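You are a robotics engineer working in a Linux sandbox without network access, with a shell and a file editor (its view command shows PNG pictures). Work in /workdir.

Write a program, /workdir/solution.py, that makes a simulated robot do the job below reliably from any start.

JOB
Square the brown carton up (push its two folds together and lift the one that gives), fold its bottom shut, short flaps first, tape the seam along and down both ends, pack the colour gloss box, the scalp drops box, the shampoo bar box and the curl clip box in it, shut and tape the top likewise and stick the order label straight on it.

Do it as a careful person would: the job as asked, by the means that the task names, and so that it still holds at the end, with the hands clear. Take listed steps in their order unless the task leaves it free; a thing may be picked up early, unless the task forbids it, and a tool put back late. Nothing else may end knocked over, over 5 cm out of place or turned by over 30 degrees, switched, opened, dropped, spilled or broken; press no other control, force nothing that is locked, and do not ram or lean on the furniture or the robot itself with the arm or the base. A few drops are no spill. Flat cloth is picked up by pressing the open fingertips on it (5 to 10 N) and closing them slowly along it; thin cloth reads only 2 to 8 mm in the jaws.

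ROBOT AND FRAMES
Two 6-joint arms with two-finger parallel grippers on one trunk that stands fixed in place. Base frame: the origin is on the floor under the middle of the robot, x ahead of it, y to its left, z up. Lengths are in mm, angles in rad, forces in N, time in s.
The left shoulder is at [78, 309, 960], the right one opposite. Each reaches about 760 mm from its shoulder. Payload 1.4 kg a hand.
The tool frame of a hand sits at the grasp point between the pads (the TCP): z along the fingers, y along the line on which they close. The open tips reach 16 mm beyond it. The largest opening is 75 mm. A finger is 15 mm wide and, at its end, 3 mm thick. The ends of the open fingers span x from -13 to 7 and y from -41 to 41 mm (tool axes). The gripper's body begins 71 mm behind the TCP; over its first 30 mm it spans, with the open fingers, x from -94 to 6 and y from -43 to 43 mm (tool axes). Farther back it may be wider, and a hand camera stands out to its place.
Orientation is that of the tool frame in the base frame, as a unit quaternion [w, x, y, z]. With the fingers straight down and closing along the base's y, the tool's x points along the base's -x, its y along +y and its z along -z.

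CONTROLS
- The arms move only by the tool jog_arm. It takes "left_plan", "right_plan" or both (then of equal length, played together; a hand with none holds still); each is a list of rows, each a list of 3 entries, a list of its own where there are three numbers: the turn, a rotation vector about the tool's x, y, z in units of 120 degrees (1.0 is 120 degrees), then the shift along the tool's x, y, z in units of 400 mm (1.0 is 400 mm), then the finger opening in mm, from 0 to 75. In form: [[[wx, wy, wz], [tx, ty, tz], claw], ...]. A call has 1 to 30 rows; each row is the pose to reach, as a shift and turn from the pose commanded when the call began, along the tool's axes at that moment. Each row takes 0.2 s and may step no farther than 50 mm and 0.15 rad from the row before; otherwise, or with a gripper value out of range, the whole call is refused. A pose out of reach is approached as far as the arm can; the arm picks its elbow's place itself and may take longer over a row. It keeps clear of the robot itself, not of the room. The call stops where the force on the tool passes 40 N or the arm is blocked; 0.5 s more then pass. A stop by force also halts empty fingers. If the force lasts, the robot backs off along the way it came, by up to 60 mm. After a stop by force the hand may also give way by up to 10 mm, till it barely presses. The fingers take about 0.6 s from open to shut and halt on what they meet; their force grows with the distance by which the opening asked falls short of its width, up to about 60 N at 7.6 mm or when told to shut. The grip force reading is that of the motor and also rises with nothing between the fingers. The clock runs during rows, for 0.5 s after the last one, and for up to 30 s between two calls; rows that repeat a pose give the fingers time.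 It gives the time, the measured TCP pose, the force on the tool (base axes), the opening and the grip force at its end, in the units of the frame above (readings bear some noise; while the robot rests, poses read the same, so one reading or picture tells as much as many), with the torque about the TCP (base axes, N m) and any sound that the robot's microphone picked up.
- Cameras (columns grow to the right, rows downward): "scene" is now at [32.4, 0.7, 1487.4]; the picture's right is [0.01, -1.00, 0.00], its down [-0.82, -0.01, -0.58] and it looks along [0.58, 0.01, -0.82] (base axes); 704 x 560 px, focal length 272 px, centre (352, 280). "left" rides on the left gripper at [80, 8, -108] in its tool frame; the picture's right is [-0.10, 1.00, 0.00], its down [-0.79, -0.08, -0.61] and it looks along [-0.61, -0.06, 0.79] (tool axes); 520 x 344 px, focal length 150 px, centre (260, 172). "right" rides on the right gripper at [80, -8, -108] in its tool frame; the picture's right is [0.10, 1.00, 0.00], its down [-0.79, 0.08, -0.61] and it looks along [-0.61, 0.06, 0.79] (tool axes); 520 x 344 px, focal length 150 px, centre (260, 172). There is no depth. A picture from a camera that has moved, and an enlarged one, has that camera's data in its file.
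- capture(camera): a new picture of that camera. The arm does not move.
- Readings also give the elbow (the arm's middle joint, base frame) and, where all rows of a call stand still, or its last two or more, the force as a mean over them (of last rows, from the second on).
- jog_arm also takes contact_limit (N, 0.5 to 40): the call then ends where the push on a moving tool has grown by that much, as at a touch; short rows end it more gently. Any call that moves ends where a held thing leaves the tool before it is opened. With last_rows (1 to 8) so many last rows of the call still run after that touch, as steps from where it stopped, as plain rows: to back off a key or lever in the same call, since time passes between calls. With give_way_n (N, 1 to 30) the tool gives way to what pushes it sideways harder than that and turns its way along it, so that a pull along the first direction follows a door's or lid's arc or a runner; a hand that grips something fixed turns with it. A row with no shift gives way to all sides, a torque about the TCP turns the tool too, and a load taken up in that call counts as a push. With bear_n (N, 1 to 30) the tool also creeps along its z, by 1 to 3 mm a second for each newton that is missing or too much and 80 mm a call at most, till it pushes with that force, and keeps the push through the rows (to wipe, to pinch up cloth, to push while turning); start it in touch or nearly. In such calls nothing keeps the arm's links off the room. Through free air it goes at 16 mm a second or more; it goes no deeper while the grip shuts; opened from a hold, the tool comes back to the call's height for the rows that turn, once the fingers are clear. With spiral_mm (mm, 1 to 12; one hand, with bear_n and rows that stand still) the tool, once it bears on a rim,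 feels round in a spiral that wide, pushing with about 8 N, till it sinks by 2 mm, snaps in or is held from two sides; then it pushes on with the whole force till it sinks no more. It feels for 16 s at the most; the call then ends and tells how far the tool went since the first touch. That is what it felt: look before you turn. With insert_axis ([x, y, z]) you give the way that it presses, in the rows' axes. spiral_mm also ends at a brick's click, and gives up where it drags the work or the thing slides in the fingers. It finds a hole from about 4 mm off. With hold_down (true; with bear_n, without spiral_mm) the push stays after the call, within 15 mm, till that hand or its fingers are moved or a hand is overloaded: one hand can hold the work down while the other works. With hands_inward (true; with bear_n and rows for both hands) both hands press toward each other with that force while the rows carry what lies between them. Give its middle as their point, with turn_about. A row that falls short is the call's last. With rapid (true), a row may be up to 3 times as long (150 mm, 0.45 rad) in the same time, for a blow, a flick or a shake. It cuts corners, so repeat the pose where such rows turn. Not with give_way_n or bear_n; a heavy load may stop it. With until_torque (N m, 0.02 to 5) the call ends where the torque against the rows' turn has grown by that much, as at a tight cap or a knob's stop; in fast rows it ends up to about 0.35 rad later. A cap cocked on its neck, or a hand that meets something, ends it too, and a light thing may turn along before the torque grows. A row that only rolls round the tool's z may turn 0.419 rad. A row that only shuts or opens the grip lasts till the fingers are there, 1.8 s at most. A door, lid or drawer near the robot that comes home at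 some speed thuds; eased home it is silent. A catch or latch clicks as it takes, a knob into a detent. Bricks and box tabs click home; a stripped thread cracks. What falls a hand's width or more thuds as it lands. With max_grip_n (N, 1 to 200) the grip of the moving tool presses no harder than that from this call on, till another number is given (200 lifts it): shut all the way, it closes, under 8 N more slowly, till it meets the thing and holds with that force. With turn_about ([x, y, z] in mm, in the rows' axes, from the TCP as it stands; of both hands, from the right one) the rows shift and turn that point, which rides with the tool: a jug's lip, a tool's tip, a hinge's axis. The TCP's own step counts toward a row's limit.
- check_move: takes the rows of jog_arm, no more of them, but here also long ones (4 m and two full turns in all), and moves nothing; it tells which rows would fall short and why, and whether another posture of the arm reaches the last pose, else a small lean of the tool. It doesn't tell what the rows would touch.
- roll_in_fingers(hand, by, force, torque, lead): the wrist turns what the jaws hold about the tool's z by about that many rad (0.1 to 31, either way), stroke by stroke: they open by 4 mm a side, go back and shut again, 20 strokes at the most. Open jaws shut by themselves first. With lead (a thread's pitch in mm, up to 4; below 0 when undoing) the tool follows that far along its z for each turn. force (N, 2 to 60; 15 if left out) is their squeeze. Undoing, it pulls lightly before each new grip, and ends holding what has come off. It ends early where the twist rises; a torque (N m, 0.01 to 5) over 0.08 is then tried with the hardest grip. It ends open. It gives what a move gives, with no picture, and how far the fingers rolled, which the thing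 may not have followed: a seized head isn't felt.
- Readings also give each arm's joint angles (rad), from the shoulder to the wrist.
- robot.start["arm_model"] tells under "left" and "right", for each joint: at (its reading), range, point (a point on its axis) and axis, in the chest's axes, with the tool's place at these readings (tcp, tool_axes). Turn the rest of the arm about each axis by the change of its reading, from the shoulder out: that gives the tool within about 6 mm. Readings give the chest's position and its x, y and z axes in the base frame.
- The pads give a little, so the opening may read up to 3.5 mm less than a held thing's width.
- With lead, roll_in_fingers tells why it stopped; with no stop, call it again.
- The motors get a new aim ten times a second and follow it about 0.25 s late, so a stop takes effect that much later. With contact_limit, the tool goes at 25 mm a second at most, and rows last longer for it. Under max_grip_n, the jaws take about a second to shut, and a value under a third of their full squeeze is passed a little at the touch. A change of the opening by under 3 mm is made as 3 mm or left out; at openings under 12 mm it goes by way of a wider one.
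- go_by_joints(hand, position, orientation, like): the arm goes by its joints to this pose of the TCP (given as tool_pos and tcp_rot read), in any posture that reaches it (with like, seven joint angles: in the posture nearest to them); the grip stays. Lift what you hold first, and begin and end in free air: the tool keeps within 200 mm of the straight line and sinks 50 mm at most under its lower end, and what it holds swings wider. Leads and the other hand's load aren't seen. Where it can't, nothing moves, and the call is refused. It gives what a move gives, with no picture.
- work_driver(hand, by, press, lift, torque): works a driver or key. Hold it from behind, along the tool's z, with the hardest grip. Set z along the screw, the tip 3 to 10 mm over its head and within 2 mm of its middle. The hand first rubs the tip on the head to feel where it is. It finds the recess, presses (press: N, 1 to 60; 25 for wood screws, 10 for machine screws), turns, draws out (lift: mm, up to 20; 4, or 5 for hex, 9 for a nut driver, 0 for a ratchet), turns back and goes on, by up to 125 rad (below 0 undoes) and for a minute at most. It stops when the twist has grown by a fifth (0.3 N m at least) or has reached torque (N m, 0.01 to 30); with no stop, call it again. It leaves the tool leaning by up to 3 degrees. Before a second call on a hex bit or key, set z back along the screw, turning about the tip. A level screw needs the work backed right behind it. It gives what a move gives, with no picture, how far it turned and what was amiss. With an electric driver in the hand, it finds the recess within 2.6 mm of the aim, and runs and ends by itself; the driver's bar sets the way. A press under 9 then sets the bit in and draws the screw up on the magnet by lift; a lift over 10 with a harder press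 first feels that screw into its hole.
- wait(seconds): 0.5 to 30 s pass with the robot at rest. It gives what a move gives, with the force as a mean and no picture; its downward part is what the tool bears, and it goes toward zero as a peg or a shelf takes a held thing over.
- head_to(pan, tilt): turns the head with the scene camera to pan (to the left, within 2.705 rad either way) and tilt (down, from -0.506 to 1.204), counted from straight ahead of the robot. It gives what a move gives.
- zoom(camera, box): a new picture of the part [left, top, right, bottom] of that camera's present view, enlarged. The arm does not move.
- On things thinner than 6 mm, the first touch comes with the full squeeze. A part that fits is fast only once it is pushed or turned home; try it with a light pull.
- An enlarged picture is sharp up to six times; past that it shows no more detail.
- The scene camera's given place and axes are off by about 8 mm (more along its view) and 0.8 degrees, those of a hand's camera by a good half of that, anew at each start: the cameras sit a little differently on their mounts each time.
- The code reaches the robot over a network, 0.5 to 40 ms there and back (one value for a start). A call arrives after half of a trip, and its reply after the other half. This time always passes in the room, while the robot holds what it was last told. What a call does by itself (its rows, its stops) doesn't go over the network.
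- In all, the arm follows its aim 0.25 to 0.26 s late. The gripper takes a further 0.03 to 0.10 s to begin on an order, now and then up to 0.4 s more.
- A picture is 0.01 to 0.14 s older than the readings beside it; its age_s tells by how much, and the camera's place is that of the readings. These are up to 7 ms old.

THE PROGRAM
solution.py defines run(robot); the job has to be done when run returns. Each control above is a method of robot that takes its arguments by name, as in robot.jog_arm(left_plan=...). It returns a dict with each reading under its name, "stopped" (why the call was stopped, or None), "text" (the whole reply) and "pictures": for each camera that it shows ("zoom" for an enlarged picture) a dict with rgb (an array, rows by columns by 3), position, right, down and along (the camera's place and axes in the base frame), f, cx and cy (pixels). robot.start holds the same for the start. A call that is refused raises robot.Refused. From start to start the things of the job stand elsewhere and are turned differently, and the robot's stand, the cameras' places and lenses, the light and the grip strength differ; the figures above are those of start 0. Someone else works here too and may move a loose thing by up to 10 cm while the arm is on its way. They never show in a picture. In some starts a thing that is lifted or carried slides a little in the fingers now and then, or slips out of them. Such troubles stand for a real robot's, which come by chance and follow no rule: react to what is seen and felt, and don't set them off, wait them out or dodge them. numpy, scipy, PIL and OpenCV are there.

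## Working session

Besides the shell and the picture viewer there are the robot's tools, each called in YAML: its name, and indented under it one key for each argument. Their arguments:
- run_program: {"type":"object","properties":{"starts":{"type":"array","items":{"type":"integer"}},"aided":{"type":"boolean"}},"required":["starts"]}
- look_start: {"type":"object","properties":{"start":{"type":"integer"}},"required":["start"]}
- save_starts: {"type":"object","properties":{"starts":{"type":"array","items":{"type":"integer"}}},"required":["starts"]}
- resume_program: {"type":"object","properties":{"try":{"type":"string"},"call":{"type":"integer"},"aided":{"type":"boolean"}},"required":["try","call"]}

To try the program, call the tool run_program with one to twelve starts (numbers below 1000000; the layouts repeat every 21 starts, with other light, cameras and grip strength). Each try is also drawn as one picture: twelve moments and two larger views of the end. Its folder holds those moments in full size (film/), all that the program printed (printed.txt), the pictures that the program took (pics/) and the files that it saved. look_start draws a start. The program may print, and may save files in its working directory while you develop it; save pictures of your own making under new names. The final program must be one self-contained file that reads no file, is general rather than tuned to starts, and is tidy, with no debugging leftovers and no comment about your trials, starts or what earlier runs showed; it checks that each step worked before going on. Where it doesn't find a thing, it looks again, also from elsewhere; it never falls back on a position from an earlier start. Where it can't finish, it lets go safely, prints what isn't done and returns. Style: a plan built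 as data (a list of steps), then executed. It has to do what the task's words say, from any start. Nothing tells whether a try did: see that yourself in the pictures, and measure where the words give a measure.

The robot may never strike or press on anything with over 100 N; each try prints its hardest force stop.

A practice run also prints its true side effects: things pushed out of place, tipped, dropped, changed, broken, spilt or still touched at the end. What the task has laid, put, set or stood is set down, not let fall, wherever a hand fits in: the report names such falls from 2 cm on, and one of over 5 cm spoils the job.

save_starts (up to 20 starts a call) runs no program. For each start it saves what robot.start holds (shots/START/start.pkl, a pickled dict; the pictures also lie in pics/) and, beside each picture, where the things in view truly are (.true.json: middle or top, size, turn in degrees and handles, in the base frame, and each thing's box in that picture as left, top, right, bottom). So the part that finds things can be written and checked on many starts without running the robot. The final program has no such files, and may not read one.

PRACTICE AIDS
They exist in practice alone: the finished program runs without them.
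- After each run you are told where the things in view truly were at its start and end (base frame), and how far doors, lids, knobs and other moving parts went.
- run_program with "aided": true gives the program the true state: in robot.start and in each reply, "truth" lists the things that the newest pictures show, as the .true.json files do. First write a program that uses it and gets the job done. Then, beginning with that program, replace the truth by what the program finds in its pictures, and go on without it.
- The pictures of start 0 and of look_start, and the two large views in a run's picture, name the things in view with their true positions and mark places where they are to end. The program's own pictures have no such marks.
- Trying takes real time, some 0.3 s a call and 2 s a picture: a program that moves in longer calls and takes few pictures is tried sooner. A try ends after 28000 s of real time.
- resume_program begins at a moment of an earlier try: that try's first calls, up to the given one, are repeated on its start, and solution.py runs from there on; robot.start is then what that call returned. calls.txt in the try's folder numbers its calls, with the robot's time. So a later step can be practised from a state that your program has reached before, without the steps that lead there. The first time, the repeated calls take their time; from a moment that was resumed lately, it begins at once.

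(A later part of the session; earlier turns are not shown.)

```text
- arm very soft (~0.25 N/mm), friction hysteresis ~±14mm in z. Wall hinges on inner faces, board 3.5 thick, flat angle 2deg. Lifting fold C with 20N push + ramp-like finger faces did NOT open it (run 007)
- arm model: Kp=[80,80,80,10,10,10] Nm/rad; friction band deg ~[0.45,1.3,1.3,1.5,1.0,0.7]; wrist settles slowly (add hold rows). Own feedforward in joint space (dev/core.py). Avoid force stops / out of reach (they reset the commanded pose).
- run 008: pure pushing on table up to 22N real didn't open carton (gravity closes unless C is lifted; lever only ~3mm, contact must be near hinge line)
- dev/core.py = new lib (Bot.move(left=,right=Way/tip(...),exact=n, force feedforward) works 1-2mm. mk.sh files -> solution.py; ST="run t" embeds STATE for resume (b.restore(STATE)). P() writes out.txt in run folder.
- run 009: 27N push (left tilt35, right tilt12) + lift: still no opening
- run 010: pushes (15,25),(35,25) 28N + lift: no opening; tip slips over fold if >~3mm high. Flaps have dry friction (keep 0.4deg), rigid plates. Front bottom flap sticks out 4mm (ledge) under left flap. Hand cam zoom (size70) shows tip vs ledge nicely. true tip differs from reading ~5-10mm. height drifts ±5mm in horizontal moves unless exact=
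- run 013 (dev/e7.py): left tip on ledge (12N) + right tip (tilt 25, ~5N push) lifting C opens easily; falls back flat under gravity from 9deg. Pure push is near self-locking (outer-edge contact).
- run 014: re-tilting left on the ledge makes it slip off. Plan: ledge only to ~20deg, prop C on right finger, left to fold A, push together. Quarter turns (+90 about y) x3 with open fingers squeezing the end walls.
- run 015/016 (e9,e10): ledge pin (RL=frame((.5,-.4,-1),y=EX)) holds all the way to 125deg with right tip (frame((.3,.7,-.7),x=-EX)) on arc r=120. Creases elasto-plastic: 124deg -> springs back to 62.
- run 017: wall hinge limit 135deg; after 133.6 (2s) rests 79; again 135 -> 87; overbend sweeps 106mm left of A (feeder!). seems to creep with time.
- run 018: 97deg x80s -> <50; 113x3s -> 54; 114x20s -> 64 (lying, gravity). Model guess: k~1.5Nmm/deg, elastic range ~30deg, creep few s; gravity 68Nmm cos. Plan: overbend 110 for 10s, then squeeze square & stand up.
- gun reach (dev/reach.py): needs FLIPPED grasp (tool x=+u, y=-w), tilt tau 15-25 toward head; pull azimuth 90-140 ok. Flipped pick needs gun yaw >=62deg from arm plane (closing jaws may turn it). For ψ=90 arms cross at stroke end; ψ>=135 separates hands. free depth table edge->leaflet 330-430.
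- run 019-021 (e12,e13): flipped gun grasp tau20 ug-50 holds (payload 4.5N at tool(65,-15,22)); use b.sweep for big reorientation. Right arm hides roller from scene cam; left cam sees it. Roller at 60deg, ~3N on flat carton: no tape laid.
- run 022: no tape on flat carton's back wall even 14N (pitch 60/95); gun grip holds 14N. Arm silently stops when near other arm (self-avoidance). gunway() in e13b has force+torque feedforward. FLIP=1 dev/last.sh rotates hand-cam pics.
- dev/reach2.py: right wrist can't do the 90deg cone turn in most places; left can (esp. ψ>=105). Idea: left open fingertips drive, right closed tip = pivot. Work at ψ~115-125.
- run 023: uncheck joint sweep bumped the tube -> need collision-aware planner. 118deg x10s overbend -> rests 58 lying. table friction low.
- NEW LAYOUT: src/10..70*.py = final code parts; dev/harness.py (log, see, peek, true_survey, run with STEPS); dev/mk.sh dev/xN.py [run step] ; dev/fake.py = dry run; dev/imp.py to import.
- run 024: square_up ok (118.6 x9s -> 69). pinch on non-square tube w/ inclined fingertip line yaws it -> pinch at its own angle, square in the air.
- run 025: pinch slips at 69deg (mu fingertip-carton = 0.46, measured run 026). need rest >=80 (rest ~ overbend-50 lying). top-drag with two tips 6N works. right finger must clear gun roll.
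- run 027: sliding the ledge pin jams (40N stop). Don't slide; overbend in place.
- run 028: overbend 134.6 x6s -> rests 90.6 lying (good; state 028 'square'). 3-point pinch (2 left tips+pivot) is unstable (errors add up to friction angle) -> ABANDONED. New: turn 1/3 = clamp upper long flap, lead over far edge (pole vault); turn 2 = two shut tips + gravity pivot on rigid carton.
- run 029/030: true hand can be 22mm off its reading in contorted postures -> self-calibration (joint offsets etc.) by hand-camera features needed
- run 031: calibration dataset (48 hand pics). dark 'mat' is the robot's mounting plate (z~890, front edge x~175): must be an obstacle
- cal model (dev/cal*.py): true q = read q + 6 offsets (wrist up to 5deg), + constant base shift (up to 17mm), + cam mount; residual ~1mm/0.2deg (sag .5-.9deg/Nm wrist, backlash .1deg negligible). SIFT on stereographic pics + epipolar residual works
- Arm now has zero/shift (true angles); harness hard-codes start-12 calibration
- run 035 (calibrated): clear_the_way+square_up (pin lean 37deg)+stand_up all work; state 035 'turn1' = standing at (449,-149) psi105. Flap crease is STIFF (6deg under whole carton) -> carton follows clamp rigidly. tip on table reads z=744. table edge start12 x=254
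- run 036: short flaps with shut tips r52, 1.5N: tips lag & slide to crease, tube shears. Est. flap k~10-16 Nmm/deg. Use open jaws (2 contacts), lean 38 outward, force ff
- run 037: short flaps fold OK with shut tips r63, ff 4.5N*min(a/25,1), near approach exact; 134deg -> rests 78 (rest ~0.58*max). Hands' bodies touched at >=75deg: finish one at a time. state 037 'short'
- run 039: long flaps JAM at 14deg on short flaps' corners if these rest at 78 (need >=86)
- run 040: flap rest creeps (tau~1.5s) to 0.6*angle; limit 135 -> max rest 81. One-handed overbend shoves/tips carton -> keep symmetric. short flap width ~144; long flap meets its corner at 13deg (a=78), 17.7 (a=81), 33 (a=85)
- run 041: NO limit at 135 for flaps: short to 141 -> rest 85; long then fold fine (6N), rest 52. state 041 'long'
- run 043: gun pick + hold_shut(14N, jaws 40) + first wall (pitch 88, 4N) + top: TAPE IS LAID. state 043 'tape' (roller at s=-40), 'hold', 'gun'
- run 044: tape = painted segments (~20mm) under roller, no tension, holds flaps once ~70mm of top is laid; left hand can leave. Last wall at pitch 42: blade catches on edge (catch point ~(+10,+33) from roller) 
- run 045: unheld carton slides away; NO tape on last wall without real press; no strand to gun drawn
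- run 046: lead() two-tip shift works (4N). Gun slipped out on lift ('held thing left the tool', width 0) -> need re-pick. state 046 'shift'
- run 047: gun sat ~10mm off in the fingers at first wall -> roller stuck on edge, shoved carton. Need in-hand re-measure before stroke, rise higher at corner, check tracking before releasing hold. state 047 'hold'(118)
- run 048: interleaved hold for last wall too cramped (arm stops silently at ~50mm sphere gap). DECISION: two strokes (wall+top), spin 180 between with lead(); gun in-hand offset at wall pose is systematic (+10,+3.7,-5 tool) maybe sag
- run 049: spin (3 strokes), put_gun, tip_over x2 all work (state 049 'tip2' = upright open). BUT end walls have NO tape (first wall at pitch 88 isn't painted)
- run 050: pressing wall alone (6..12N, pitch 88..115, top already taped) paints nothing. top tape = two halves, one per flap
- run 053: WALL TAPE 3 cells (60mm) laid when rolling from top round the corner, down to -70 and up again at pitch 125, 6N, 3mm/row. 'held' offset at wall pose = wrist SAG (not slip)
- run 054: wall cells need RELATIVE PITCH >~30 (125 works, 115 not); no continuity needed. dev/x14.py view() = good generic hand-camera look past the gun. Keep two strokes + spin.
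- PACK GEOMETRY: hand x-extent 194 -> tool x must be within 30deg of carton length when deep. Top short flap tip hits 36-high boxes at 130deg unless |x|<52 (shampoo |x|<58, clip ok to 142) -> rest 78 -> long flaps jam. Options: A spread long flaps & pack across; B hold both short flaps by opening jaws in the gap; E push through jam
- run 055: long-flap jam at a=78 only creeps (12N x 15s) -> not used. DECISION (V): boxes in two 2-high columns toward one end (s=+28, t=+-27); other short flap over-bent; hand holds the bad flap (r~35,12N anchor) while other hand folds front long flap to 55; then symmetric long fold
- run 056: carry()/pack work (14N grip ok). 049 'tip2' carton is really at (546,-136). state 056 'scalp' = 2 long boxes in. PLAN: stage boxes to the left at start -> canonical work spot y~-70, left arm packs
   126 src/10_geometry.py
   400 src/20_arms.py
    84 src/30_things.py
    53 src/60_job.py
   215 src/70_carton.py
    48 src/72_flaps.py
    71 src/74_tape.py
   106 src/76_pack.py
    54 dev/cal.py
    35 dev/cal2.py
    61 dev/cal3.py
    27 dev/cal4.py
   318 dev/core.py
    17 dev/e1.py
    21 dev/e10.py
    16 dev/e11.py
    24 dev/e12.py
    24 dev/e13.py
    20 dev/e13b.py
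    29 dev/e14.py
    14 dev/e2.py
    23 dev/e3.py
    28 dev/e4.py
    23 dev/e5.py
    29 dev/e6.py
    24 dev/e7.py
    20 dev/e8.py
    34 dev/e9.py
    55 dev/fake.py
    34 dev/fit.py
   215 dev/harness.py
    33 dev/ik.py
     2 dev/imp.py
    23 dev/kin.py
    25 dev/layouts.py
   138 dev/lib0.py
     8 dev/mont.py
    21 dev/reach.py
    24 dev/reach2.py
    25 dev/vis.py
     3 dev/x1.py
    18 dev/x10.py
    24 dev/x11.py
    10 dev/x12.py
    24 dev/x13.py
    38 dev/x14.py
    22 dev/x15.py
     3 dev/x16.py
    11 dev/x17.py
    23 dev/x2.py
    27 dev/x3.py
     3 dev/x4.py
     3 dev/x5.py
    14 dev/x6.py
     3 dev/x7.py
    23 dev/x8.py
    42 dev/x9.py
  2838 total
"""Makes up a flat carton, packs four boxes in it, tapes it shut and labels it.

Lengths are in mm, forces in N, and angles in degrees except those of the joints.
"""
from dataclasses import dataclass, field, replace
from functools import lru_cache
from itertools import product

import cv2
import numpy as np
from scipy import ndimage, optimize
from scipy.spatial.transform import Rotation

# ---------------------------------------------------------------- geometry

EX, EY, EZ = np.eye(3)
ZERO = np.zeros(3)


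class Failed(Exception):
    """A step did not come out as it should."""


def vec(*values):
    return np.array(values, float)


def norm(v):
    return float(np.linalg.norm(v))


def unit(v):
    return np.asarray(v, float) / norm(v)


def sin(degrees):
    return np.sin(np.radians(degrees))


def cos(degrees):
    return np.cos(np.radians(degrees))


def heading(degrees):
    return vec(cos(degrees), sin(degrees), 0)


def azimuth(v):
    return float(np.degrees(np.arctan2(v[1], v[0])))


def wrap(degrees, period=360):
    return (degrees + period / 2) % period - period / 2


def level(v):
    return vec(v[0], v[1], 0)


def rot(axis, degrees):
    return Rotation.from_rotvec(unit(axis) * np.radians(degrees)).as_matrix()


def rotvec(R):
    return Rotation.from_matrix(R).as_rotvec()


def frame(z, x=None, y=None):
    """Axes with the given z, and x or y as near to the given one as can be."""
    z = unit(z)
    if x is None:
        x = np.cross(y, z)
    x = unit(x - z * (z @ x))
    return np.column_stack([x, np.cross(z, x), z])


@dataclass
class Solid:
    """A box in space: its middle, its axes as columns, and its size along them."""
    centre: np.ndarray
    axes: np.ndarray
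    size: np.ndarray

    def at(self, x, y, z):
        return self.centre + self.axes @ vec(x, y, z)

    @property
    def yaw(self):
        return azimuth(self.axes[:, 0])

    def corners(self):
        return self.centre + np.array(list(product((-0.5, 0.5), repeat=3))) * self.size @ self.axes.T

    def outline(self):
        """Points along the edges, as spheres of no size."""
        corners = self.corners()
        points = np.concatenate([np.linspace(corners[i], corners[i | bit], int(side / 20) + 2)
                                 for bit, side in zip((4, 2, 1), self.size) for i in range(8) if not i & bit])
        return np.column_stack([points, np.zeros(len(points))])


def standing(x, y, floor, yaw, size):
    return Solid(vec(x, y, floor + size[2] / 2), rot(EZ, yaw), vec(*size))


def gaps(spheres, solids):
    """Distance of each sphere (x, y, z, radius) from the nearest of the solids."""
    centres, axes, sizes = (np.array([getattr(s, k) for s in solids]) for k in ("centre", "axes", "size"))
    d = np.abs((spheres[None, :, :3] - centres[:, None]) @ axes) - sizes[:, None] / 2
    return (np.linalg.norm(np.maximum(d, 0), axis=2) + np.minimum(d.max(2), 0)).min(0) - spheres[:, 3]


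def clearance(solids, others):
    return float(gaps(np.vstack([solid.outline() for solid in solids]), others).min())


def best_of(options, score):
    """The option that scores highest; score is told the best so far, and may give up on an option that cannot beat it."""
    best, high = None, -np.inf
    for option in options:
        value = score(option, high)
        if value > high:
            best, high = option, value
    return best, high


# ---------------------------------------------------------------- the arms

SIDE = {"left": 1, "right": -1}
OTHER = {"left": "right", "right": "left"}
DOWN = np.diag([-1.0, 1.0, -1.0])
LOW = vec(-2.583, -1.536, 0.30, -1.536, 0.035, -2.059)
HIGH = vec(3.019, 2.059, 3.054, 1.536, 3.107, 2.059)
STIFFNESS = vec(80, 80, 80, 10, 10, 10)
FRICTION = np.radians([0.42, 1.3, 1.3, 1.4, 1.0, 0.7])
UPPER_ARM, FOREARM, FOREARM_RISE = 264.0, np.hypot(245, 60), np.arctan2(60, 245)
TIP = 16.0
OPEN = 75.0


def shoulder_of(hand):
    return vec(60, 300 * SIDE[hand], 960)


def inverse(hand, p, R):
    """Joint angles for a tool pose; beyond reach the elbow's angle comes out under its limit."""
    s = SIDE[hand]
    z = R[:, 2]
    w = p - 166.3 * z - 44 * R[:, 0] - shoulder_of(hand)
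    yaw = np.arctan2(w[1], w[0])
    out, across = vec(np.cos(yaw), np.sin(yaw), 0), vec(-np.sin(yaw), np.cos(yaw), 0)
    pitch = np.arctan2(-z[2], z @ out)
    r, h = np.hypot(w[0], w[1]) - 20 - 74 * np.cos(pitch), w[2] + 74 * np.sin(pitch)
    span = np.hypot(r, h)
    shoulder = np.arctan2(r, h) - np.arccos(np.clip((UPPER_ARM**2 + span**2 - FOREARM**2) / (2 * UPPER_ARM * span), -1, 1))
< truncated lines 266-315 >

    def toward(self, other, f):
        R = self.R @ Rotation.from_rotvec(rotvec(self.R.T @ other.R) * f).as_matrix()
        return Way(self.p + f * (other.p - self.p), R, other.grip,
                   self.force + f * (other.force - self.force), self.torque + f * (other.torque - self.torque))

    def moved(self, shift, force=None):
        return replace(self, p=self.p + shift, force=self.force if force is None else force)

    @property
    def tip(self):
        return self.p + TIP * self.R[:, 2]


def tip_at(point, R, grip=0.0, force=ZERO):
    return Way(point - TIP * R[:, 2], R, grip, force, np.cross(TIP * R[:, 2], force) / 1000)


def touching(point, way, R, push=0.0):
    """The shut fingertips on a face, pushing this way into it; a push under 0 is a gap of so many mm."""
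    local = way @ R
    corner = vec(4.0 if local[0] > 0 else -9.0, np.copysign(3.0, local[1]), 0)
    return tip_at(point - (corner @ local + max(-push, 0)) * way, R, force=max(push, 0) * way)


@dataclass
class Load:
    """What a hand holds, in tool axes: its weight, its centre of mass and spheres that wrap it."""
    weight: float = 0.0
    centre: np.ndarray = field(default_factory=lambda: ZERO)
    spheres: np.ndarray = field(default_factory=lambda: np.empty((0, 4)))


@lru_cache(maxsize=None)
def hand_spheres(hand, grip):
    """Spheres that wrap the fingers (from the tips on), the gripper and its camera, in tool axes."""
    finger = [(-3, 2, 11, 6), (-3, 3, 0, 8), (-5, 5, -15, 10), (-6, 7, -34, 12), (-24, 7, -38, 11), (-8, 11, -56, 15), (-34, 11, -58, 15), (-60, 9, -63, 12)]
    fingers = [(x, s * (grip / 2 + y), z, r) for x, y, z, r in finger for s in (1, -1)]
    body = [(x, y, -88, 22) for x in (-76, -44, -12) for y in (-26, 0, 26)]
    motor = [(-44, 0, -125, 36), (-44, 0, -166, 40)]
    camera = [(80, 8 * SIDE[hand], -108, 20), (52, 4 * SIDE[hand], -112, 14), (22, 0, -112, 16)]
    return np.array(fingers + body + motor + camera, float)


class Arm:
    """One arm's true state, and what its soft joints must be told to get where they should be.

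    Its true joint angles lie by zero off their readings, and the whole arm by shift off its drawing.
    """

    def __init__(self, hand, reading, zero=np.zeros(6), shift=ZERO):
        self.hand, self.zero, self.shift = hand, zero, shift
        self.read(reading)
        self.command = self.q.copy()
        self.band = np.array([-FRICTION, FRICTION])
        self.sense = np.zeros(6, int)
        self.load = Load()
        self.goal = Way(self.p, self.R, OPEN, ZERO, ZERO)

    def read(self, reading):
        self.q = np.delete(reading[self.hand + "_joint angles"], 2) + self.zero
        self.p, self.R = self.pose(self.q)
        self.width = reading[self.hand + "_width"]

    def pose(self, q):
        p, R = chain(self.hand, q)[:2]
        return p + self.shift, R

    def solve(self, way):
        return inverse(self.hand, way.p - self.shift, way.R)

    def within(self, q, room):
        return np.clip(q, LOW + self.zero + room, HIGH + self.zero - room)

    def margin(self, way):
        """How far the joint nearest to a limit is from it at this waypoint."""
        q = self.solve(way) - self.zero
        return float(min((q - LOW).min(), (HIGH - q).min()))

    @property
    def tip(self):
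        return self.p + TIP * self.R[:, 2]

    def spheres(self, q, grip):
        tcp, R, (_, shoulder, elbow, wrist, _, _), _ = chain(self.hand, q)
        local = np.vstack([hand_spheres(self.hand, round(grip)), self.load.spheres])
        links = [(*(wrist + f * (elbow - wrist)), 48) for f in (0, 0.25, 0.5, 0.75, 1)] + [(*(elbow + shoulder) / 2, 50)]
        return np.vstack([np.column_stack([tcp + local[:, :3] @ R.T, local[:, 3]]), links]) + np.r_[self.shift, 0]

    def spheres_at(self, way):
        return self.spheres(self.solve(way), way.grip)

    def give(self, way, q):
        """How far the joints yield to the load and to the force wanted."""
        up = self.load.weight * EZ
        wrench = np.r_[way.force + up, way.torque + np.cross(way.R @ self.load.centre / 1000, up)]
        return jacobian(self.hand, q).T @ wrench / STIFFNESS

    def commands(self, ways):
        """Joint commands that lead the waypoints by what friction and force take."""
        at, out = self.q.copy(), []
        for way in ways:
            q = self.solve(way)
            moves = np.abs(q - at) > 0.0015
            self.sense = np.where(moves, np.sign(q - at), self.sense).astype(int)
            at = np.where(moves, q, at)
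            lead = np.where(self.sense > 0, self.band[1], np.where(self.sense < 0, self.band[0], 0))
            out.append(self.within(at + lead + self.give(way, q), 0.015))
        return out

    def learn(self, before):
        """After a move through free air: take the lag of each joint that slid as its friction."""
        lag = self.command - self.q - self.give(self.goal, self.q)
        short = (self.solve(self.goal) - self.q) * self.sense > 0
        for j, sense in enumerate(self.sense):
            if sense and (short[j] or abs(self.q[j] - before[j]) > 0.003):
                self.band[int(sense > 0), j] = sense * np.clip(sense * lag[j], 0, 2.2 * FRICTION[j])

    def miss(self):
        return norm(self.p - self.goal.p), np.degrees(norm(rotvec(self.R.T @ self.goal.R)))


def apart(a, b):
    """The gap between two sets of spheres."""
    return float((np.linalg.norm(a[:, None, :3] - b[None, :, :3], axis=2) - a[:, None, 3] - b[None, :, 3]).min())


class Router:
    """Finds a way through free air for one arm, in joint space."""
    STRIDE = 0.06

    def __init__(self, arm, goal, solids, other=None):
        self.arm, self.solids, self.other = arm, solids, other
        self.clear = 28.0
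        self.grips = {arm.goal.grip, goal.grip}
        self.start, self.end = arm.solve(arm.goal), arm.solve(goal)
        self.ends = [(s[:, :3], self.gaps(s)) for s in map(self.spheres, (self.start, self.end))]

    def spheres(self, q):
        return np.vstack([self.arm.spheres(q, grip) for grip in self.grips])

    def gaps(self, spheres):
        gap = gaps(spheres, self.solids)
        if self.other is not None:
            between = np.linalg.norm(spheres[:, None, :3] - self.other[None, :, :3], axis=2) - self.other[None, :, 3]
            gap = np.minimum(gap, between.min(1) - spheres[:, 3])
        return gap

    def free(self, q):
        """Clear of everything; near either end of the way, by as little as the end itself is."""
        spheres = self.spheres(q)
        need = np.min([gap - 4 + 0.15 * np.linalg.norm(spheres[:, :3] - at, axis=1) for at, gap in self.ends], 0)
        return bool((self.gaps(spheres) >= np.minimum(need, self.clear)).all())

    def line(self, a, b):
        n = int(np.abs(b - a).max() / self.STRIDE) + 1
        return [a + (b - a) * k / n for k in range(1, n + 1)]

    def open(self, *nodes):
        return all(self.free(q) for a, b in zip(nodes, nodes[1:]) for q in self.line(a, b))

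    def retreats(self, q):
        """Postures that lie a clear stretch up or back from this one."""
        p, R = self.arm.pose(q)
        shifts = [d * r for r in (50, 110, 180) for d in (EZ, -R[:, 2], unit(EZ - R[:, 2]))]
        postures = (self.arm.within(self.arm.solve(Way(p + shift, R)), 0.1) for shift in shifts)
        return [q] + [r for r in postures if self.open(q, r)]

    def nodes(self):
        if self.open(self.start, self.end):
            return [self.start, self.end]
        firsts, lasts = self.retreats(self.start), self.retreats(self.end)

        def length(vias):
            return np.abs(np.diff([self.start, *vias, self.end], axis=0)).max(1).sum()

        for vias in sorted(product(firsts, lasts), key=length)[:40]:
            if self.open(*vias):
                return [self.start, *vias, self.end]
        rng = np.random.default_rng(0)
        for spread in np.linspace(0.2, 1.0, 250):
            a, b = firsts[rng.integers(len(firsts))], lasts[rng.integers(len(lasts))]
            via = self.arm.within(a + rng.random() * (b - a) + spread * rng.normal(size=6) * vec(0.7, 0.6, 0.6, 0.8, 0.6, 0.4), 0.1)
            if self.free(via) and self.open(a, via, b):
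                return [self.start, a, via, b, self.end]
        return None

    def path(self):
        nodes = self.nodes()
        if nodes is None:
            self.clear = 10.0
            nodes = self.nodes()
        return nodes and [q for a, b in zip(nodes, nodes[1:]) if norm(b - a) > 1e-6 for q in self.line(a, b)] + [self.end]


class Body:
    """Moves the two arms."""

    def __init__(self, robot):
        self.robot = robot
        self.last = robot.start
        self.arms = {hand: Arm(hand, self.last) for hand in SIDE}
        self.left, self.right = self.arms["left"], self.arms["right"]

    def take(self, reply):
        self.last = reply
        for arm in self.arms.values():
            arm.read(reply)
        return reply

    def wait(self, seconds):
        self.take(self.robot.wait(seconds=seconds))

    def play(self, rows, **options):
        """Send joint commands with openings, cut up to suit the limits of a row and of a call."""
        def told(h, q):
            return chain(h, q - self.arms[h].zero)[:2]

        poses = {h: [told(h, self.arms[h].command) + (None, self.arms[h].command)] for h in rows}
        for row in zip(*rows.values()):
            parts = 1
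            for h, (q, _) in zip(rows, row):
                (p, R), (p0, R0) = told(h, q), poses[h][-1][:2]
                parts = max(parts, int(norm(p - p0) / 46) + 1, int(norm(rotvec(R0.T @ R)) / 0.14) + 1)
            for h, (q, grip) in zip(rows, row):
                poses[h] += [told(h, part) + (grip, part) for part in np.linspace(poses[h][-1][3], q, parts + 1)[1:]]
        done, total = 0, len(poses[next(iter(rows))]) - 1
        while done < total:
            end = done + 1
            while end < min(done + 30, total) and all(np.trace(ps[done][1].T @ ps[end + 1][1]) > -0.5 for ps in poses.values()):
                end += 1
            plans = {}
            for h, ps in poses.items():
                p0, R0 = ps[done][:2]
                plans[h + "_plan"] = [[(rotvec(R0.T @ R) / np.radians(120)).tolist(), (R0.T @ (p - p0) / 400).tolist(), float(grip)]
                                      for p, R, grip, _ in ps[done + 1:end + 1]]
            stopped = self.take(self.robot.jog_arm(**plans, **options))["stopped"]
            for h, ps in poses.items():
                self.arms[h].command = self.arms[h].q.copy() if stopped else ps[end][3]
            if stopped:
                return False
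            done = end
        return True

    def move(self, left=None, right=None, step=35, turn=7, hold=0, exact=0, **options):
        """Straight from waypoint to waypoint, by at most step and turn a row; with exact, set right at the end so many times."""
        paths = {}
        for h, ways in (("left", left), ("right", right)):
            if ways is not None:
                paths[h] = [self.arms[h].goal]
                for way in ways if isinstance(ways, list) else [ways]:
                    paths[h].append(way.after(paths[h][-1]))
        fine = {h: [] for h in paths}
        for i in range(1, max(map(len, paths.values()))):
            legs = {h: (path[min(i - 1, len(path) - 1)], path[min(i, len(path) - 1)]) for h, path in paths.items()}
            n = max(int(max(norm(b.p - a.p) / step, np.degrees(norm(rotvec(a.R.T @ b.R))) / turn, norm(b.force - a.force) / 3) - 1e-6) + 1
                    for a, b in legs.values())
            for h, (a, b) in legs.items():
                fine[h] += [a.toward(b, k / n) for k in range(1, n + 1)]
        for _ in range(exact + 1):
            before, rows = {h: self.arms[h].q.copy() for h in fine}, {}
            for h, ways in fine.items():
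                ways = ways + ways[-1:] * max(hold, 2 if exact else 0)
                rows[h] = list(zip(self.arms[h].commands(ways), (way.grip for way in ways)))
                self.arms[h].goal = ways[-1]
            if not self.play(rows, **options):
                return False
            if exact:
                for h in fine:
                    self.arms[h].learn(before[h])
            if all(off < 1.5 and turned < 0.7 for off, turned in (self.arms[h].miss() for h in fine)):
                break
            fine = {h: ways[-1:] for h, ways in fine.items()}
        return True

    def follow(self, paths, goals, exact):
        """Along paths in joint space, all ending together."""
        n = max(len(path) for path in paths.values()) * 2 // 3 + 1
        ways = {}
        for h, path in paths.items():
            ways[h] = [Way(*self.arms[h].pose(path[int(np.ceil(len(path) * k / n)) - 1]), goals[h].grip if 3 * k > n else None, ZERO, ZERO)
                       for k in range(1, n)] + [goals[h]]
        if not self.move(**ways, step=46, turn=8, exact=exact) or any(self.arms[h].miss()[0] > 30 for h in paths):
            raise Failed("an arm was held up on its way")

    def travel(self, solids, exact=0, **goals):
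        """Through free air, round the solids and round each other."""
        goals = {h: way.after(replace(self.arms[h].goal, force=ZERO, torque=ZERO)) for h, way in goals.items()}
        now = {h: arm.spheres_at(arm.goal) for h, arm in self.arms.items()}
        if len(goals) == 2:
            paths = {h: Router(self.arms[h], goals[h], solids).path() for h in goals}
            if all(paths.values()):
                spheres = [[self.arms[h].spheres(path[int(f * (len(path) - 1))], goals[h].grip) for h, path in paths.items()]
                           for f in np.linspace(0, 1, 25)]
                between = [apart(*pair) for pair in spheres]
                if min(between) >= min(35, between[0] - 2, between[-1] - 2):
                    return self.follow(paths, goals, exact)
        for order in (list(goals), list(goals)[::-1])[:len(goals)]:
            there, paths = dict(now), {}
            for h in order:
                paths[h] = Router(self.arms[h], goals[h], solids, there[OTHER[h]]).path()
                there[h] = self.arms[h].spheres_at(goals[h])
            if all(paths.values()):
                for h in order:
                    self.follow({h: paths[h]}, goals, exact)
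                return None
        raise Failed("no free way for the arm")

    def ease(self, hand, stations, enough=-np.inf):
        """How comfortably the arm takes these waypoints, each among its solids: 1 with room to spare, 0 at a limit or in touch.

        The fingertips may touch, and the rest of the fingers needs less room than the hand.
        """
        ease = min(self.arms[hand].margin(way) for way, _ in stations) / 0.3
        for way, solids in stations:
            if ease > enough and solids:
                gap = gaps(self.arms[hand].spheres_at(way), solids)
                ease = min(ease, gap[6:16].min() / 12, gap[16:].min() / 25)
        return ease
```

```bash
cd /workdir; sed -n 18,76p src/20_arms.py; cat src/30_things.py src/60_job.py
```

```text
def inverse(hand, p, R):
    """Joint angles for a tool pose; beyond reach the elbow's angle comes out under its limit."""
    s = SIDE[hand]
    z = R[:, 2]
    w = p - 166.3 * z - 44 * R[:, 0] - shoulder_of(hand)
    yaw = np.arctan2(w[1], w[0])
    out, across = vec(np.cos(yaw), np.sin(yaw), 0), vec(-np.sin(yaw), np.cos(yaw), 0)
    pitch = np.arctan2(-z[2], z @ out)
    r, h = np.hypot(w[0], w[1]) - 20 - 74 * np.cos(pitch), w[2] + 74 * np.sin(pitch)
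    span = np.hypot(r, h)
    shoulder = np.arctan2(r, h) - np.arccos(np.clip((UPPER_ARM**2 + span**2 - FOREARM**2) / (2 * UPPER_ARM * span), -1, 1))
    fore = FOREARM_RISE - np.arctan2(h - UPPER_ARM * np.cos(shoulder), r - UPPER_ARM * np.sin(shoulder))
    elbow = fore - shoulder + np.pi / 2 - max(0.0, span - UPPER_ARM - FOREARM) / 100
    x0 = -np.sin(pitch) * out - np.cos(pitch) * EZ
    roll = np.arctan2(-R[:, 1] @ x0, R[:, 0] @ x0)
    return vec(-s * yaw, shoulder, elbow, pitch - fore, np.pi / 2 + s * np.arcsin(np.clip(z @ across, -1, 1)), -s * roll)


def turn_about(axis, angle):
    R, i, j = np.eye(3), (axis + 1) % 3, (axis + 2) % 3
    R[i, i] = R[j, j] = np.cos(angle)
    R[j, i] = np.sin(angle)
    R[i, j] = -R[j, i]
    return R


def chain(hand, q):
    """Tool position and axes, and a point on and the direction of each joint's axis."""
    s = SIDE[hand]
    R0 = turn_about(2, -s * q[0])
    R1 = R0 @ turn_about(1, q[1])
    R2 = R1 @ turn_about(1, q[2] - np.pi / 2)
    R3 = R2 @ turn_about(1, q[3])
    R4 = R3 @ turn_about(2, s * (q[4] - np.pi / 2))
    R5 = R4 @ turn_about(0, -s * q[5])
    base = shoulder_of(hand)
    shoulder = base + 20 * R0[:, 0]
    elbow = shoulder + UPPER_ARM * R1[:, 2]
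    wrist = elbow + R2 @ vec(245, 0, 60)
    hub = wrist + 74 * R3[:, 0]
    tcp = hub + R5 @ vec(166.3, 0, -44)
    axes = np.array([-s * EZ, R0[:, 1], R0[:, 1], R0[:, 1], s * R3[:, 2], -s * R4[:, 0]])
    return tcp, np.column_stack([-R5[:, 2], R5[:, 1], R5[:, 0]]), np.array([base, shoulder, elbow, wrist, hub, hub]), axes


def jacobian(hand, q):
    tcp, _, points, axes = chain(hand, q)
    return np.vstack([np.cross(axes, tcp - points).T / 1000, axes.T])


@dataclass
class Way:
    """A waypoint: TCP position, tool axes, opening, and the force and torque to exert there. None keeps the last."""
    p: np.ndarray = None
    R: np.ndarray = None
    grip: float = None
    force: np.ndarray = None
    torque: np.ndarray = None
# ---------------------------------------------------------------- the things of the job

TABLE = 740.0
LENGTH, WIDTH, HEIGHT, BOARD, FLAP = 220.0, 150.0, 96.0, 3.5, 76.0
WALLS = ("front", "right", "back", "left")
BOTTOM, TOP = -1, 1
BOXES = {"colour gloss box": (36, 125, 36), "scalp drops box": (36, 100, 36), "shampoo bar box": (50, 70, 30), "curl clip box": (45, 65, 25)}
TRUNK = [standing(0, 0, 0, 0, (100, 100, 1550)), standing(10, 0, 832, 0, (304, 864, 29))]


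@dataclass
class Carton:
    """Its axes run along the front wall from right to left, from front to back, and from bottom to top.

    The angle between its walls is 2 when it is flat; a flap's angle is 0 in line with its wall and 90 when shut.
    """
    centre: np.ndarray
    axes: np.ndarray
    angle: float = 90.0
    flaps: dict = field(default_factory=lambda: dict.fromkeys(product(WALLS, (BOTTOM, TOP)), 0.0))

    @property
    def along(self):
        return self.axes[:, 0]

    def creases(self):
        """The middles of the four creases between the walls, from the front wall's left end round."""
        long, short = LENGTH * self.along, WIDTH * (sin(self.angle) * self.axes[:, 1] - cos(self.angle) * self.along)
        return [self.centre + (i * long + j * short) / 2 for i, j in ((1, -1), (-1, -1), (-1, 1), (1, 1))]

    def wall(self, name):
        """A wall, with its x along it, its y inward and its z toward the top."""
        k = WALLS.index(name)
        a, b = (self.creases() * 2)[k:k + 2]
        axes = frame(self.axes[:, 2], x=a - b)
        return Solid((a + b) / 2 - axes[:, 1] * BOARD / 2, axes, vec(norm(a - b), BOARD, HEIGHT - (0, 8)[k % 2]))

    def hinge(self, name, end):
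        """The middle of a flap's crease, the way its wall runs on from there, and the way inward."""
        wall = self.wall(name)
        return wall.at(0, 0, end * wall.size[2] / 2), end * wall.axes[:, 2], wall.axes[:, 1]

    def on_flap(self, name, end, angle, radius, off=0.0):
        """A point so far from a flap's crease and so far off its outer face, with the flap at this angle."""
        point, on, inward = self.hinge(name, end)
        return point + radius * (cos(angle) * on + sin(angle) * inward) + (BOARD / 2 + off) * (sin(angle) * on - cos(angle) * inward)

    def flap(self, name, end):
        wall, point = self.wall(name), self.hinge(name, end)[0]
        middle = self.on_flap(name, end, self.flaps[name, end], FLAP / 2, -BOARD / 2)
        return Solid(middle, frame(middle - point, x=wall.axes[:, 0]), vec(wall.size[0] - 4, BOARD, FLAP))

    def solids(self):
        return [self.wall(name) for name in WALLS] + [self.flap(*key) for key in self.flaps]

    def floor(self):
        return min(solid.corners()[:, 2].min() for solid in self.solids())

    def put(self, xy, axes=None, **changes):
        """The same carton at rest on the table somewhere else."""
        there = replace(self, centre=vec(xy[0], xy[1], 0), axes=self.axes if axes is None else axes, **changes)
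        return replace(there, centre=there.centre + (TABLE - there.floor()) * EZ)

    def folded(self, names, end, angle):
        return replace(self, flaps={**self.flaps, **{(name, end): angle for name in names}})

    def sheared(self, angle):
        """At another angle, with the front wall where it is."""
        there = replace(self, angle=angle)
        return replace(there, centre=self.centre + self.creases()[0] - there.creases()[0])


# The tape gun, in its own axes: from the handle to the roller, toward the blade's side, and up as it lies.
GUN_SIZE, GUN_WEIGHT, GUN_MASS_CENTRE = vec(307, 125, 58), 4.5, vec(18, -2, -2)
HANDLE, ROLL, ROLLER, ROLLER_RADIUS = vec(-50, -17.5, -4), vec(36, 9, 0), vec(141.5, -50, 0), 12.0
GUN_SPHERES = np.array([(u, -17.5, -4, 22) for u in range(-135, -30, 25)] + [(*(ROLL + 30 * heading(a)), 33) for a in range(0, 360, 60)]
                       + [(141.5, -50, n, 13) for n in (-16, 0, 16)] + [(100, -30, -18, 18), (122, -35, -14, 17), (122, -32, 12, 15)])


def gun_parts(gun):
    parts = (((-89, -17.5, -4), (128, 22, 40)), (ROLL, (100, 100, 58)), ((110, -35, 0), (87, 55, 58)))
    return [Solid(gun.at(*middle), gun.axes, vec(*size)) for middle, size in parts]


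# ---------------------------------------------------------------- the job

class Job:
    """What is known of the table, and the means to look and to move."""

    def __init__(self, robot):
        self.body = Body(robot)
        self.things = {}
        self.carton = self.gun = self.held = None

    def solids(self, *without):
        solids = TRUNK + [solid for name, solid in self.things.items() if name not in without]
        return solids + ([] if "carton" in without else self.carton.solids()) + ([] if "gun" in without or self.held else gun_parts(self.gun))

    def travel(self, exact=0, without=(), **goals):
        self.body.travel(self.solids(*without), exact, **goals)

    def aims(self, hand, stations, options):
        """Of these tool axes, the ones that the arm takes most easily; stations gives the waypoints for each, among their solids."""
        eases = [(min(self.body.ease(hand, stations(R), 0.0), 1.0) - R[2, 2] / 20, R) for R in options]
        return sorted(eases, key=lambda pair: -pair[0])

    def aim(self, hand, stations, options):
        ease, R = self.aims(hand, stations, options)[0]
        log("aim", hand, round(ease, 2), R[:, 2].round(2).tolist(), R[:, 0].round(2).tolist())
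        return R

    def aim_both(self, stations, options, together=slice(None)):
        """Tool axes for each hand, such that the hands also keep apart at the stations that they take together."""
        ranked = {h: [(ease, R, [self.body.arms[h].spheres_at(way)[6:] for way, _ in stations(h, R)[together]])
                      for ease, R in self.aims(h, lambda R: stations(h, R), options[h] if isinstance(options, dict) else options)[:60]] for h in SIDE}

        def score(pair, high):
            ease = min(pair[0][0], pair[1][0])
            return ease if ease <= high else min(ease, *(apart(a, b) / 25 for a, b in zip(pair[0][2], pair[1][2])))

        pair, ease = best_of(product(*ranked.values()), score)
        log("aim both", round(ease, 2), [(round(e, 2), R[:, 2].round(2).tolist(), R[:, 0].round(2).tolist()) for e, R, _ in pair])
        return {h: choice[1] for h, choice in zip(SIDE, pair)}


@lru_cache(maxsize=None)
def downward(most):
    """Tool axes that lean by up to so much from straight down, to all sides and at every roll."""
    leans = [(0, 0)] + [(lean, side) for lean in range(12, most + 1, 12) for side in np.linspace(0, 360, 6 + lean // 4, endpoint=False)]
    return [rot(heading(side + 90), -lean) @ rot(EZ, roll) @ DOWN for lean, side in leans for roll in range(0, 360, 30)]


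def astride(across, leans=range(-60, 61, 5)):
    """Tool axes that close along this level line, at any lean."""
    return [frame(rot(across, lean) @ -EZ, y=side * across) for lean in leans for side in (1, -1)]
```

```bash
cd /workdir; cat src/70_carton.py src/72_flaps.py
```

```text
# ---------------------------------------------------------------- squaring and turning the carton

class Squaring:
    """The hands' places for squaring a flat carton: the left one pins the ledge by which the lower layer's flap
    stands out, and so holds the left fold, while the right one pushes the right fold toward it and lifts it."""

    def __init__(self, flat):
        self.along = along = unit(level(flat.along))
        self.away = away = np.cross(along, EZ)
        left_fold, self.hinge = (level(crease) + TABLE * EZ for crease in flat.creases()[:2])
        self.ledge = left_fold - 115 * along - (HEIGHT / 2 + FLAP) * away
        self.pin = frame(0.75 * away - 0.4 * along - EZ, y=away)
        self.slant = frame(0.3 * away + 0.7 * along - 0.7 * EZ, x=-away)

    def pinning(self, depth, height, force=ZERO):
        return tip_at(self.ledge + depth * self.away + height * EZ, self.pin, force=force)

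    def pushing(self, angle, radius, tilt=None, push=0.0, height=0.0):
        R = self.slant if tilt is None else frame(sin(tilt) * self.along - cos(tilt) * EZ, x=-self.away)
        point = self.hinge + radius * (sin(angle) * EZ - cos(angle) * self.along) + height * EZ
        return tip_at(point, R, force=push * (self.along + EZ / 3))


def clear_the_way(job):
    """Slide the flat carton to where it can be squared and bent past square without touching anything."""
    flat, around = job.carton, job.solids("carton")
    loose = job.solids("carton", "table")

    def score(shift, high):
        there = flat.put(flat.centre[:2] + shift[:2], rot(EZ, shift[2] - azimuth(flat.along)) @ flat.axes)
        plan, cost = Squaring(there), norm(shift[:2]) / 400 + abs(shift[2] - azimuth(flat.along)) / 200
        ease = min(1.0, (plan.ledge[0] - job.edge) / 15)
        checks = (lambda: job.body.ease("right", [(plan.pushing(0, 166, 25), around), (plan.pushing(21, 141, 45), around), (plan.pushing(137, 110), around)]),
                  lambda: job.body.ease("left", [(plan.pinning(-8, 4), around)]),
                  lambda: min(clearance(there.sheared(angle).solids(), loose) for angle in (2, 135)) / 8)
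        for check in checks:
            if ease - cost > high:
                ease = min(ease, check())
        return ease - cost

    shifts = sorted(product(range(-60, 101, 10), range(-90, 91, 10), range(75, 111, 5)), key=lambda s: norm(s[:2]))
    shift, ease = best_of(shifts, score)
    log('spot', shift, round(ease, 2))
    goal = flat.put(flat.centre[:2] + shift[:2], rot(EZ, shift[2] - azimuth(flat.along)) @ flat.axes)
    if norm(shift[:2]) > 0 or abs(shift[2] - azimuth(flat.along)) > 3:
        slide(job, goal, {"left": (115, 5, -15), "right": (-115, 5, -15)})


def slide(job, goal, spots):
    """Drag the carton over the table with a fingertip on each of two spots, given in its own axes."""
    body, start = job.body, job.carton
    twist = wrap(azimuth(goal.along) - azimuth(start.along))
    course = {h: [start.centre + f * (goal.centre - start.centre) + rot(EZ, f * twist) @ start.axes @ spot for f in np.linspace(0, 1, 5)]
              for h, spot in spots.items()}
    among = job.solids(), job.solids("carton")
    R = job.aim_both(lambda h, axes: [(tip_at(course[h][k], axes), among[k]) for k in (0, -1)], downward(36))
    job.travel(**{h: tip_at(points[0] + 35 * EZ, R[h]) for h, points in course.items()})
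    body.move(**{h: tip_at(points[0] + 8 * EZ, R[h]) for h, points in course.items()}, exact=1)
    body.move(**{h: tip_at(points[0], R[h], force=-6 * EZ) for h, points in course.items()}, hold=1, tag='press')
    body.move(**{h: [tip_at(b, R[h], force=2.5 * unit(b - a + 1e-6) - 6 * EZ) for a, b in zip(points, points[1:])] for h, points in course.items()},
              step=6, hold=1, tag='slid')
    body.move(**{h: [tip_at(points[-1], R[h]), tip_at(points[-1] + 40 * EZ, R[h])] for h, points in course.items()})
    job.carton = goal
    log('goal', goal.centre); see(job, 'slid')


def square_up(job):
    body, flat = job.body, job.carton
    plan = Squaring(flat)
    job.travel(left=plan.pinning(-12, 35), right=plan.pushing(0, 166, 25, height=35))
    body.move(plan.pinning(-8, 10), plan.pushing(0, 166, 25, height=10), exact=1)
    body.move(plan.pinning(-8, 0, -2 * EZ), plan.pushing(0, 166, 25, height=-6), hold=2, tag='table')
    table = body.left.tip[2] - TABLE
    for depth in (-8, 1, 5, 8):
        body.move(plan.pinning(depth, table + 6), exact=3)
    body.move(plan.pinning(8, table + 3, 2 * plan.away - 12 * EZ), hold=2, tag='press')
    peek(job, body.left.tip, 70, 'left')
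    body.move(right=plan.pushing(0, 142, 25, 2, height=-6), step=4, hold=2, tag='touch')
    body.move(right=[plan.pushing(angle, 141, tilt, 3) for angle, tilt in ((6, 25), (13, 32), (21, 45))], step=3, turn=2, hold=1, tag='lift')
    see(job, 'lifted')
    body.move(right=[plan.pushing(angle, radius, push=push) for angle, radius, push in ((30, 135, 3), (42, 125, 3), (60, 120, 1), (80, 120, 1), (100, 120, 1))],
              step=8, turn=3)
    body.move(right=[plan.pushing(120, 112), plan.pushing(137, 110)], step=8, hold=2, tag='over')
    see(job, 'over')
    peek(job, body.left.tip, 70, 'left')
    body.wait(6)
    body.move(right=[plan.pushing(angle, 110) for angle in (120, 100, 80, 60)], step=12)
    body.move([plan.pinning(8, 15), plan.pinning(-35, 30)], plan.pushing(60, 150), step=15)
    job.carton = flat.sheared(85)
    see(job, 'rest')


def on_flap(flap, hold, grip):
    """The jaws on a flap: so far along it, slanted so much in its plane, and with the camera to this side."""
    shift, slant, side = hold
    along, normal, out = flap.axes.T
    return Way(flap.at(shift, 0, 10), frame(sin(slant) * along - cos(slant) * out, y=side * normal), grip, ZERO, ZERO)


def stand_up(job, xy, yaw):
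    """Take the lying carton by the upper of its near flaps and turn it up, to stand at this place."""
    body, start = job.body, job.carton
    end = TOP if start.axes[0, 2] < 0 else BOTTOM
    key = ("back" if start.axes[2, 1] > 0 else "front", end)
    axis = unit(np.cross(EZ, -end * start.axes[:, 2]))
    twist = wrap(yaw - azimuth(axis))

    def station(turned, share, lift):
        there = start.put(start.centre[:2] + share * (xy - start.centre[:2]), rot(EZ, share * twist) @ rot(axis, turned) @ start.axes)
        return replace(there, centre=there.centre + lift * EZ)

    course = [station(0, 0, 0), station(12, 0.1, 10), station(30, 0.4, 14), station(55, 0.8, 14), station(78, 1, 12), station(90, 1, -3)]
    among = [(c.flap(*key), job.solids("carton") + [s for s in c.solids() if norm(s.centre - c.flap(*key).centre) > 1]) for c in course]

    def ease(choice, high):
        hand, *hold = choice
        stations = [(on_flap(flap, hold, 50 if k in (0, 5) else 4), solids) for k, (flap, solids) in enumerate(among)]
        cost = abs(hold[0]) / 500 + abs(hold[1]) / 500
        return min(body.ease(hand, stations, high + cost), 1) - cost

    (hand, *hold), comfort = best_of(product(SIDE, (0, -25, 25, -50, 50), range(-60, 61, 5), (1, -1)), ease)
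    log('hold', hand, hold, round(comfort, 2))
    take = on_flap(course[0].flap(*key), hold, 50)
    job.travel(**{hand: take.moved(-70 * take.R[:, 2])})
    body.move(**{hand: take}, step=15, exact=1)
    body.move(**{hand: Way(grip=0.0)}, hold=9, max_grip_n=25, tag='clamped')
    body.move(**{hand: [on_flap(c.flap(*key), hold, 0.0) for c in course[1:-1]]}, step=14, turn=5, tag='led')
    body.move(**{hand: on_flap(course[-1].flap(*key), hold, 0.0)}, step=8, turn=4, exact=1, tag='set')
    body.move(**{hand: Way(grip=50.0)}, hold=2, max_grip_n=200)
    free = body.arms[hand].goal
    body.move(**{hand: free.moved(-55 * free.R[:, 2])}, step=20)
    job.carton = station(90, 1, 0)
    see(job, 'free')


def pinch_spots(carton, axis, point):
    """Spots on the two walls across this axis of the carton, in line with this point, for the hand on either side:
    each one's place and the way into its wall, in the carton's axes."""
    side, out = np.sign(carton.axes[1, axis]), np.eye(3)[axis]
    place = (point - carton.centre) @ carton.axes * (1 - out)
    return {h: (place + side * SIDE[h] * ((LENGTH, WIDTH)[axis] / 2 + BOARD) * out, -side * SIDE[h] * out) for h in SIDE}


def lead(job, course, spots, force, weighs=None):
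    """Lead the carton through these poses with a fingertip on each of two spots, each also weighing on it so much."""
    body, around = job.body, job.solids("carton")
    weighs = weighs or [0.0] * len(course)

    def touch(hand, R, k, push):
        place, way = spots[hand]
        tip = touching(course[k].centre + course[k].axes @ place, course[k].axes @ way, R, push)
        return replace(tip, force=tip.force - weighs[k] * EZ) if push > 0 else tip

    last = len(course) - 1
    marks = [(0, -25), (last, -25)] + [(k, 0) for k in {0, last // 3, 2 * last // 3, last}]
    among = [around + course[k].solids() for k, _ in marks]
    options = {h: [R for R in downward(72) if min(R[:, 2] @ c.axes @ spots[h][1] for c in course) > 0.25] for h in SIDE}
    R = job.aim_both(lambda h, axes: [(touch(h, axes, *mark), solids) for mark, solids in zip(marks, among)], options)

    def both(stations, push):
        return {h: [touch(h, R[h], k, push) for k in stations] for h in SIDE}

    job.travel(**{h: touch(h, R[h], 0, -25) for h in SIDE})
    body.move(**both([0], -7), exact=2, tag='near')
    body.move(**both([0], force), step=4, hold=1, tag='pinch')
    for k in range(1, len(course), 3):
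        body.move(**both(range(k, min(k + 3, last + 1)), force), step=10, hold=1)
        job.carton = course[min(k + 2, last)]
        log('   want', job.carton.centre, round(azimuth(job.carton.along), 1), np.degrees(np.arccos(job.carton.axes[2, 2])).round()); see(job, 'led', 500, keep=False)
    body.move(**both([last], 0), step=4)
    body.move(**both([last], -25), step=8)
    job.carton = course[-1]
    see(job, 'free', 500)


def shove(job, xy, twist, axis=0):
    """Slide the standing carton to this place and turn it by so much."""
    start = job.carton
    course = [start.put(start.centre[:2] + f * (xy - start.centre[:2]), rot(EZ, f * twist) @ start.axes)
              for f in np.linspace(0, 1, 3 + int(abs(twist) / 12))]
    lead(job, course, pinch_spots(start, axis, start.centre + 22 * EZ), 4)


def spin(job, xy, yaw):
    """Turn the carton end for end, a stroke at a time, each by the pair of walls that face the hands."""
    goal = azimuth(-seam_way(job.carton)) + wrap(yaw - azimuth(seam_way(job.carton)), 180)
    side = np.sign(job.carton.along[1])
    for _ in range(5):
        left = (goal - azimuth(side * job.carton.along) + 90) % 360 - 90
        if abs(left) < 8:
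            return
        lines = [(azimuth(job.carton.axes[:, axis]) - 32) % 180 + 32 for axis in (0, 1)]
        axis = int(np.argmin(lines))
        shove(job, xy, min(left, 137 - lines[axis]), axis)


def tip_over(job, reach):
    """Tip the carton away from the robot onto its next face, no part of it going farther out than reach."""
    start = job.carton
    axis = seam_way(start)
    away = np.cross(axis, EZ)

    def extent(carton):
        spread = np.vstack([solid.corners() for solid in carton.solids()])
        return (spread @ away).max(), spread[spread[:, 2] < TABLE + 1.5] @ away

    far = extent(start)[0]
    course = []
    for angle in (0, 6, 14, 24, 34, 45, 57, 70, 82, 90):
        there = start.put(start.centre[:2], rot(axis, angle) @ start.axes)
        out, feet = extent(there)
        shift = min(far - (feet.max() if angle < 90 else feet.min()), far + reach - out)
        course.append(replace(there, centre=there.centre + shift * away))
    corner = max(start.wall("left").corners(), key=lambda point: point @ (away + EZ))
    lead(job, course, pinch_spots(start, 0, corner - 16 * (away + EZ)), 5, [0, 1.5, 1.5, 1.5, 1, 0.5, 0.5, 0.5, 0.5, 0.5])
def pressing(carton, name, end, angle, R, push):
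    """The fingertips near the edge of a flap's outer face at this angle; a push under 0 is a gap of so many mm."""
    point = carton.on_flap(name, end, angle, 63, 3 + max(-push, 0))
    normal = unit(point - carton.on_flap(name, end, angle, 63, 100))
    return tip_at(point, R, force=max(push, 0) * np.clip(angle / 25, 0, 1) * normal)


def fold_pair(job, names, end, angle, force):
    """Fold two facing flaps at once, one with each hand, so that their pushes balance."""
    body, carton = job.body, job.carton
    names = dict(zip(SIDE, sorted(names, key=lambda name: -carton.wall(name).centre[1])))
    among = {a: job.solids("carton") + carton.folded(names.values(), end, a).solids() for a in (0, 45, 90, angle)}
    R = job.aim_both(lambda h, axes: [(pressing(carton, names[h], end, a, axes, 0 if a else -22), solids) for a, solids in among.items()], downward(60))

    def both(angles, push):
        return {h: [pressing(carton, names[h], end, a, R[h], push) for a in angles] for h in names}

    job.travel(exact=1, **{h: pressing(carton, names[h], end, 0, R[h], -22) for h in names})
    body.move(**both([0], -9), exact=2, tag='near')
    for angles in ((0, 10, 20, 30), (45, 60), np.linspace(60, angle, 6)[1:]):
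        body.move(**both(angles, force), step=6, hold=1, tag='fold')
        see(job, f'folding {angles}', 420, keep=False)
    body.wait(6)
    body.move(**both(np.linspace(angle, 0.45 * angle, 6), 0), step=10)
    body.move(**both([0.4 * angle], -10), step=10, tag='back')
    see(job, 'back', 420)


def on_seam(carton, along, above=0.0, aside=0.0):
    """A point on the shut end of the carton, so far from its middle toward the robot's left and away from it."""
    d = seam_way(carton)
    return carton.centre + along * d + aside * np.cross(d, EZ) + ((HEIGHT + BOARD) / 2 + above) * EZ


def seam_way(carton):
    return unit(level(carton.along)) * np.sign(carton.along[1])


def hold_shut(job, end, force):
    body, carton = job.body, job.carton
    shut = carton.folded(WALLS, end, 90)
    among = job.solids("carton") + shut.solids()
    R = job.aim("left", lambda axes: [(tip_at(on_seam(carton, 65, above), axes, 44), among) for above in (0, 60)], astride(np.cross(seam_way(carton), EZ)))
    job.travel(exact=1, left=tip_at(on_seam(carton, 65, 62), R, 50))
    body.move(left=[tip_at(on_seam(carton, 65, 38), R, 50), tip_at(on_seam(carton, 65, 15), R, 44, -0.7 * force * EZ), tip_at(on_seam(carton, 65, 1), R, 40, -force * EZ)],
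              step=6, hold=2, tag='shut')
    job.carton = shut
    see(job, 'held', 420)
```

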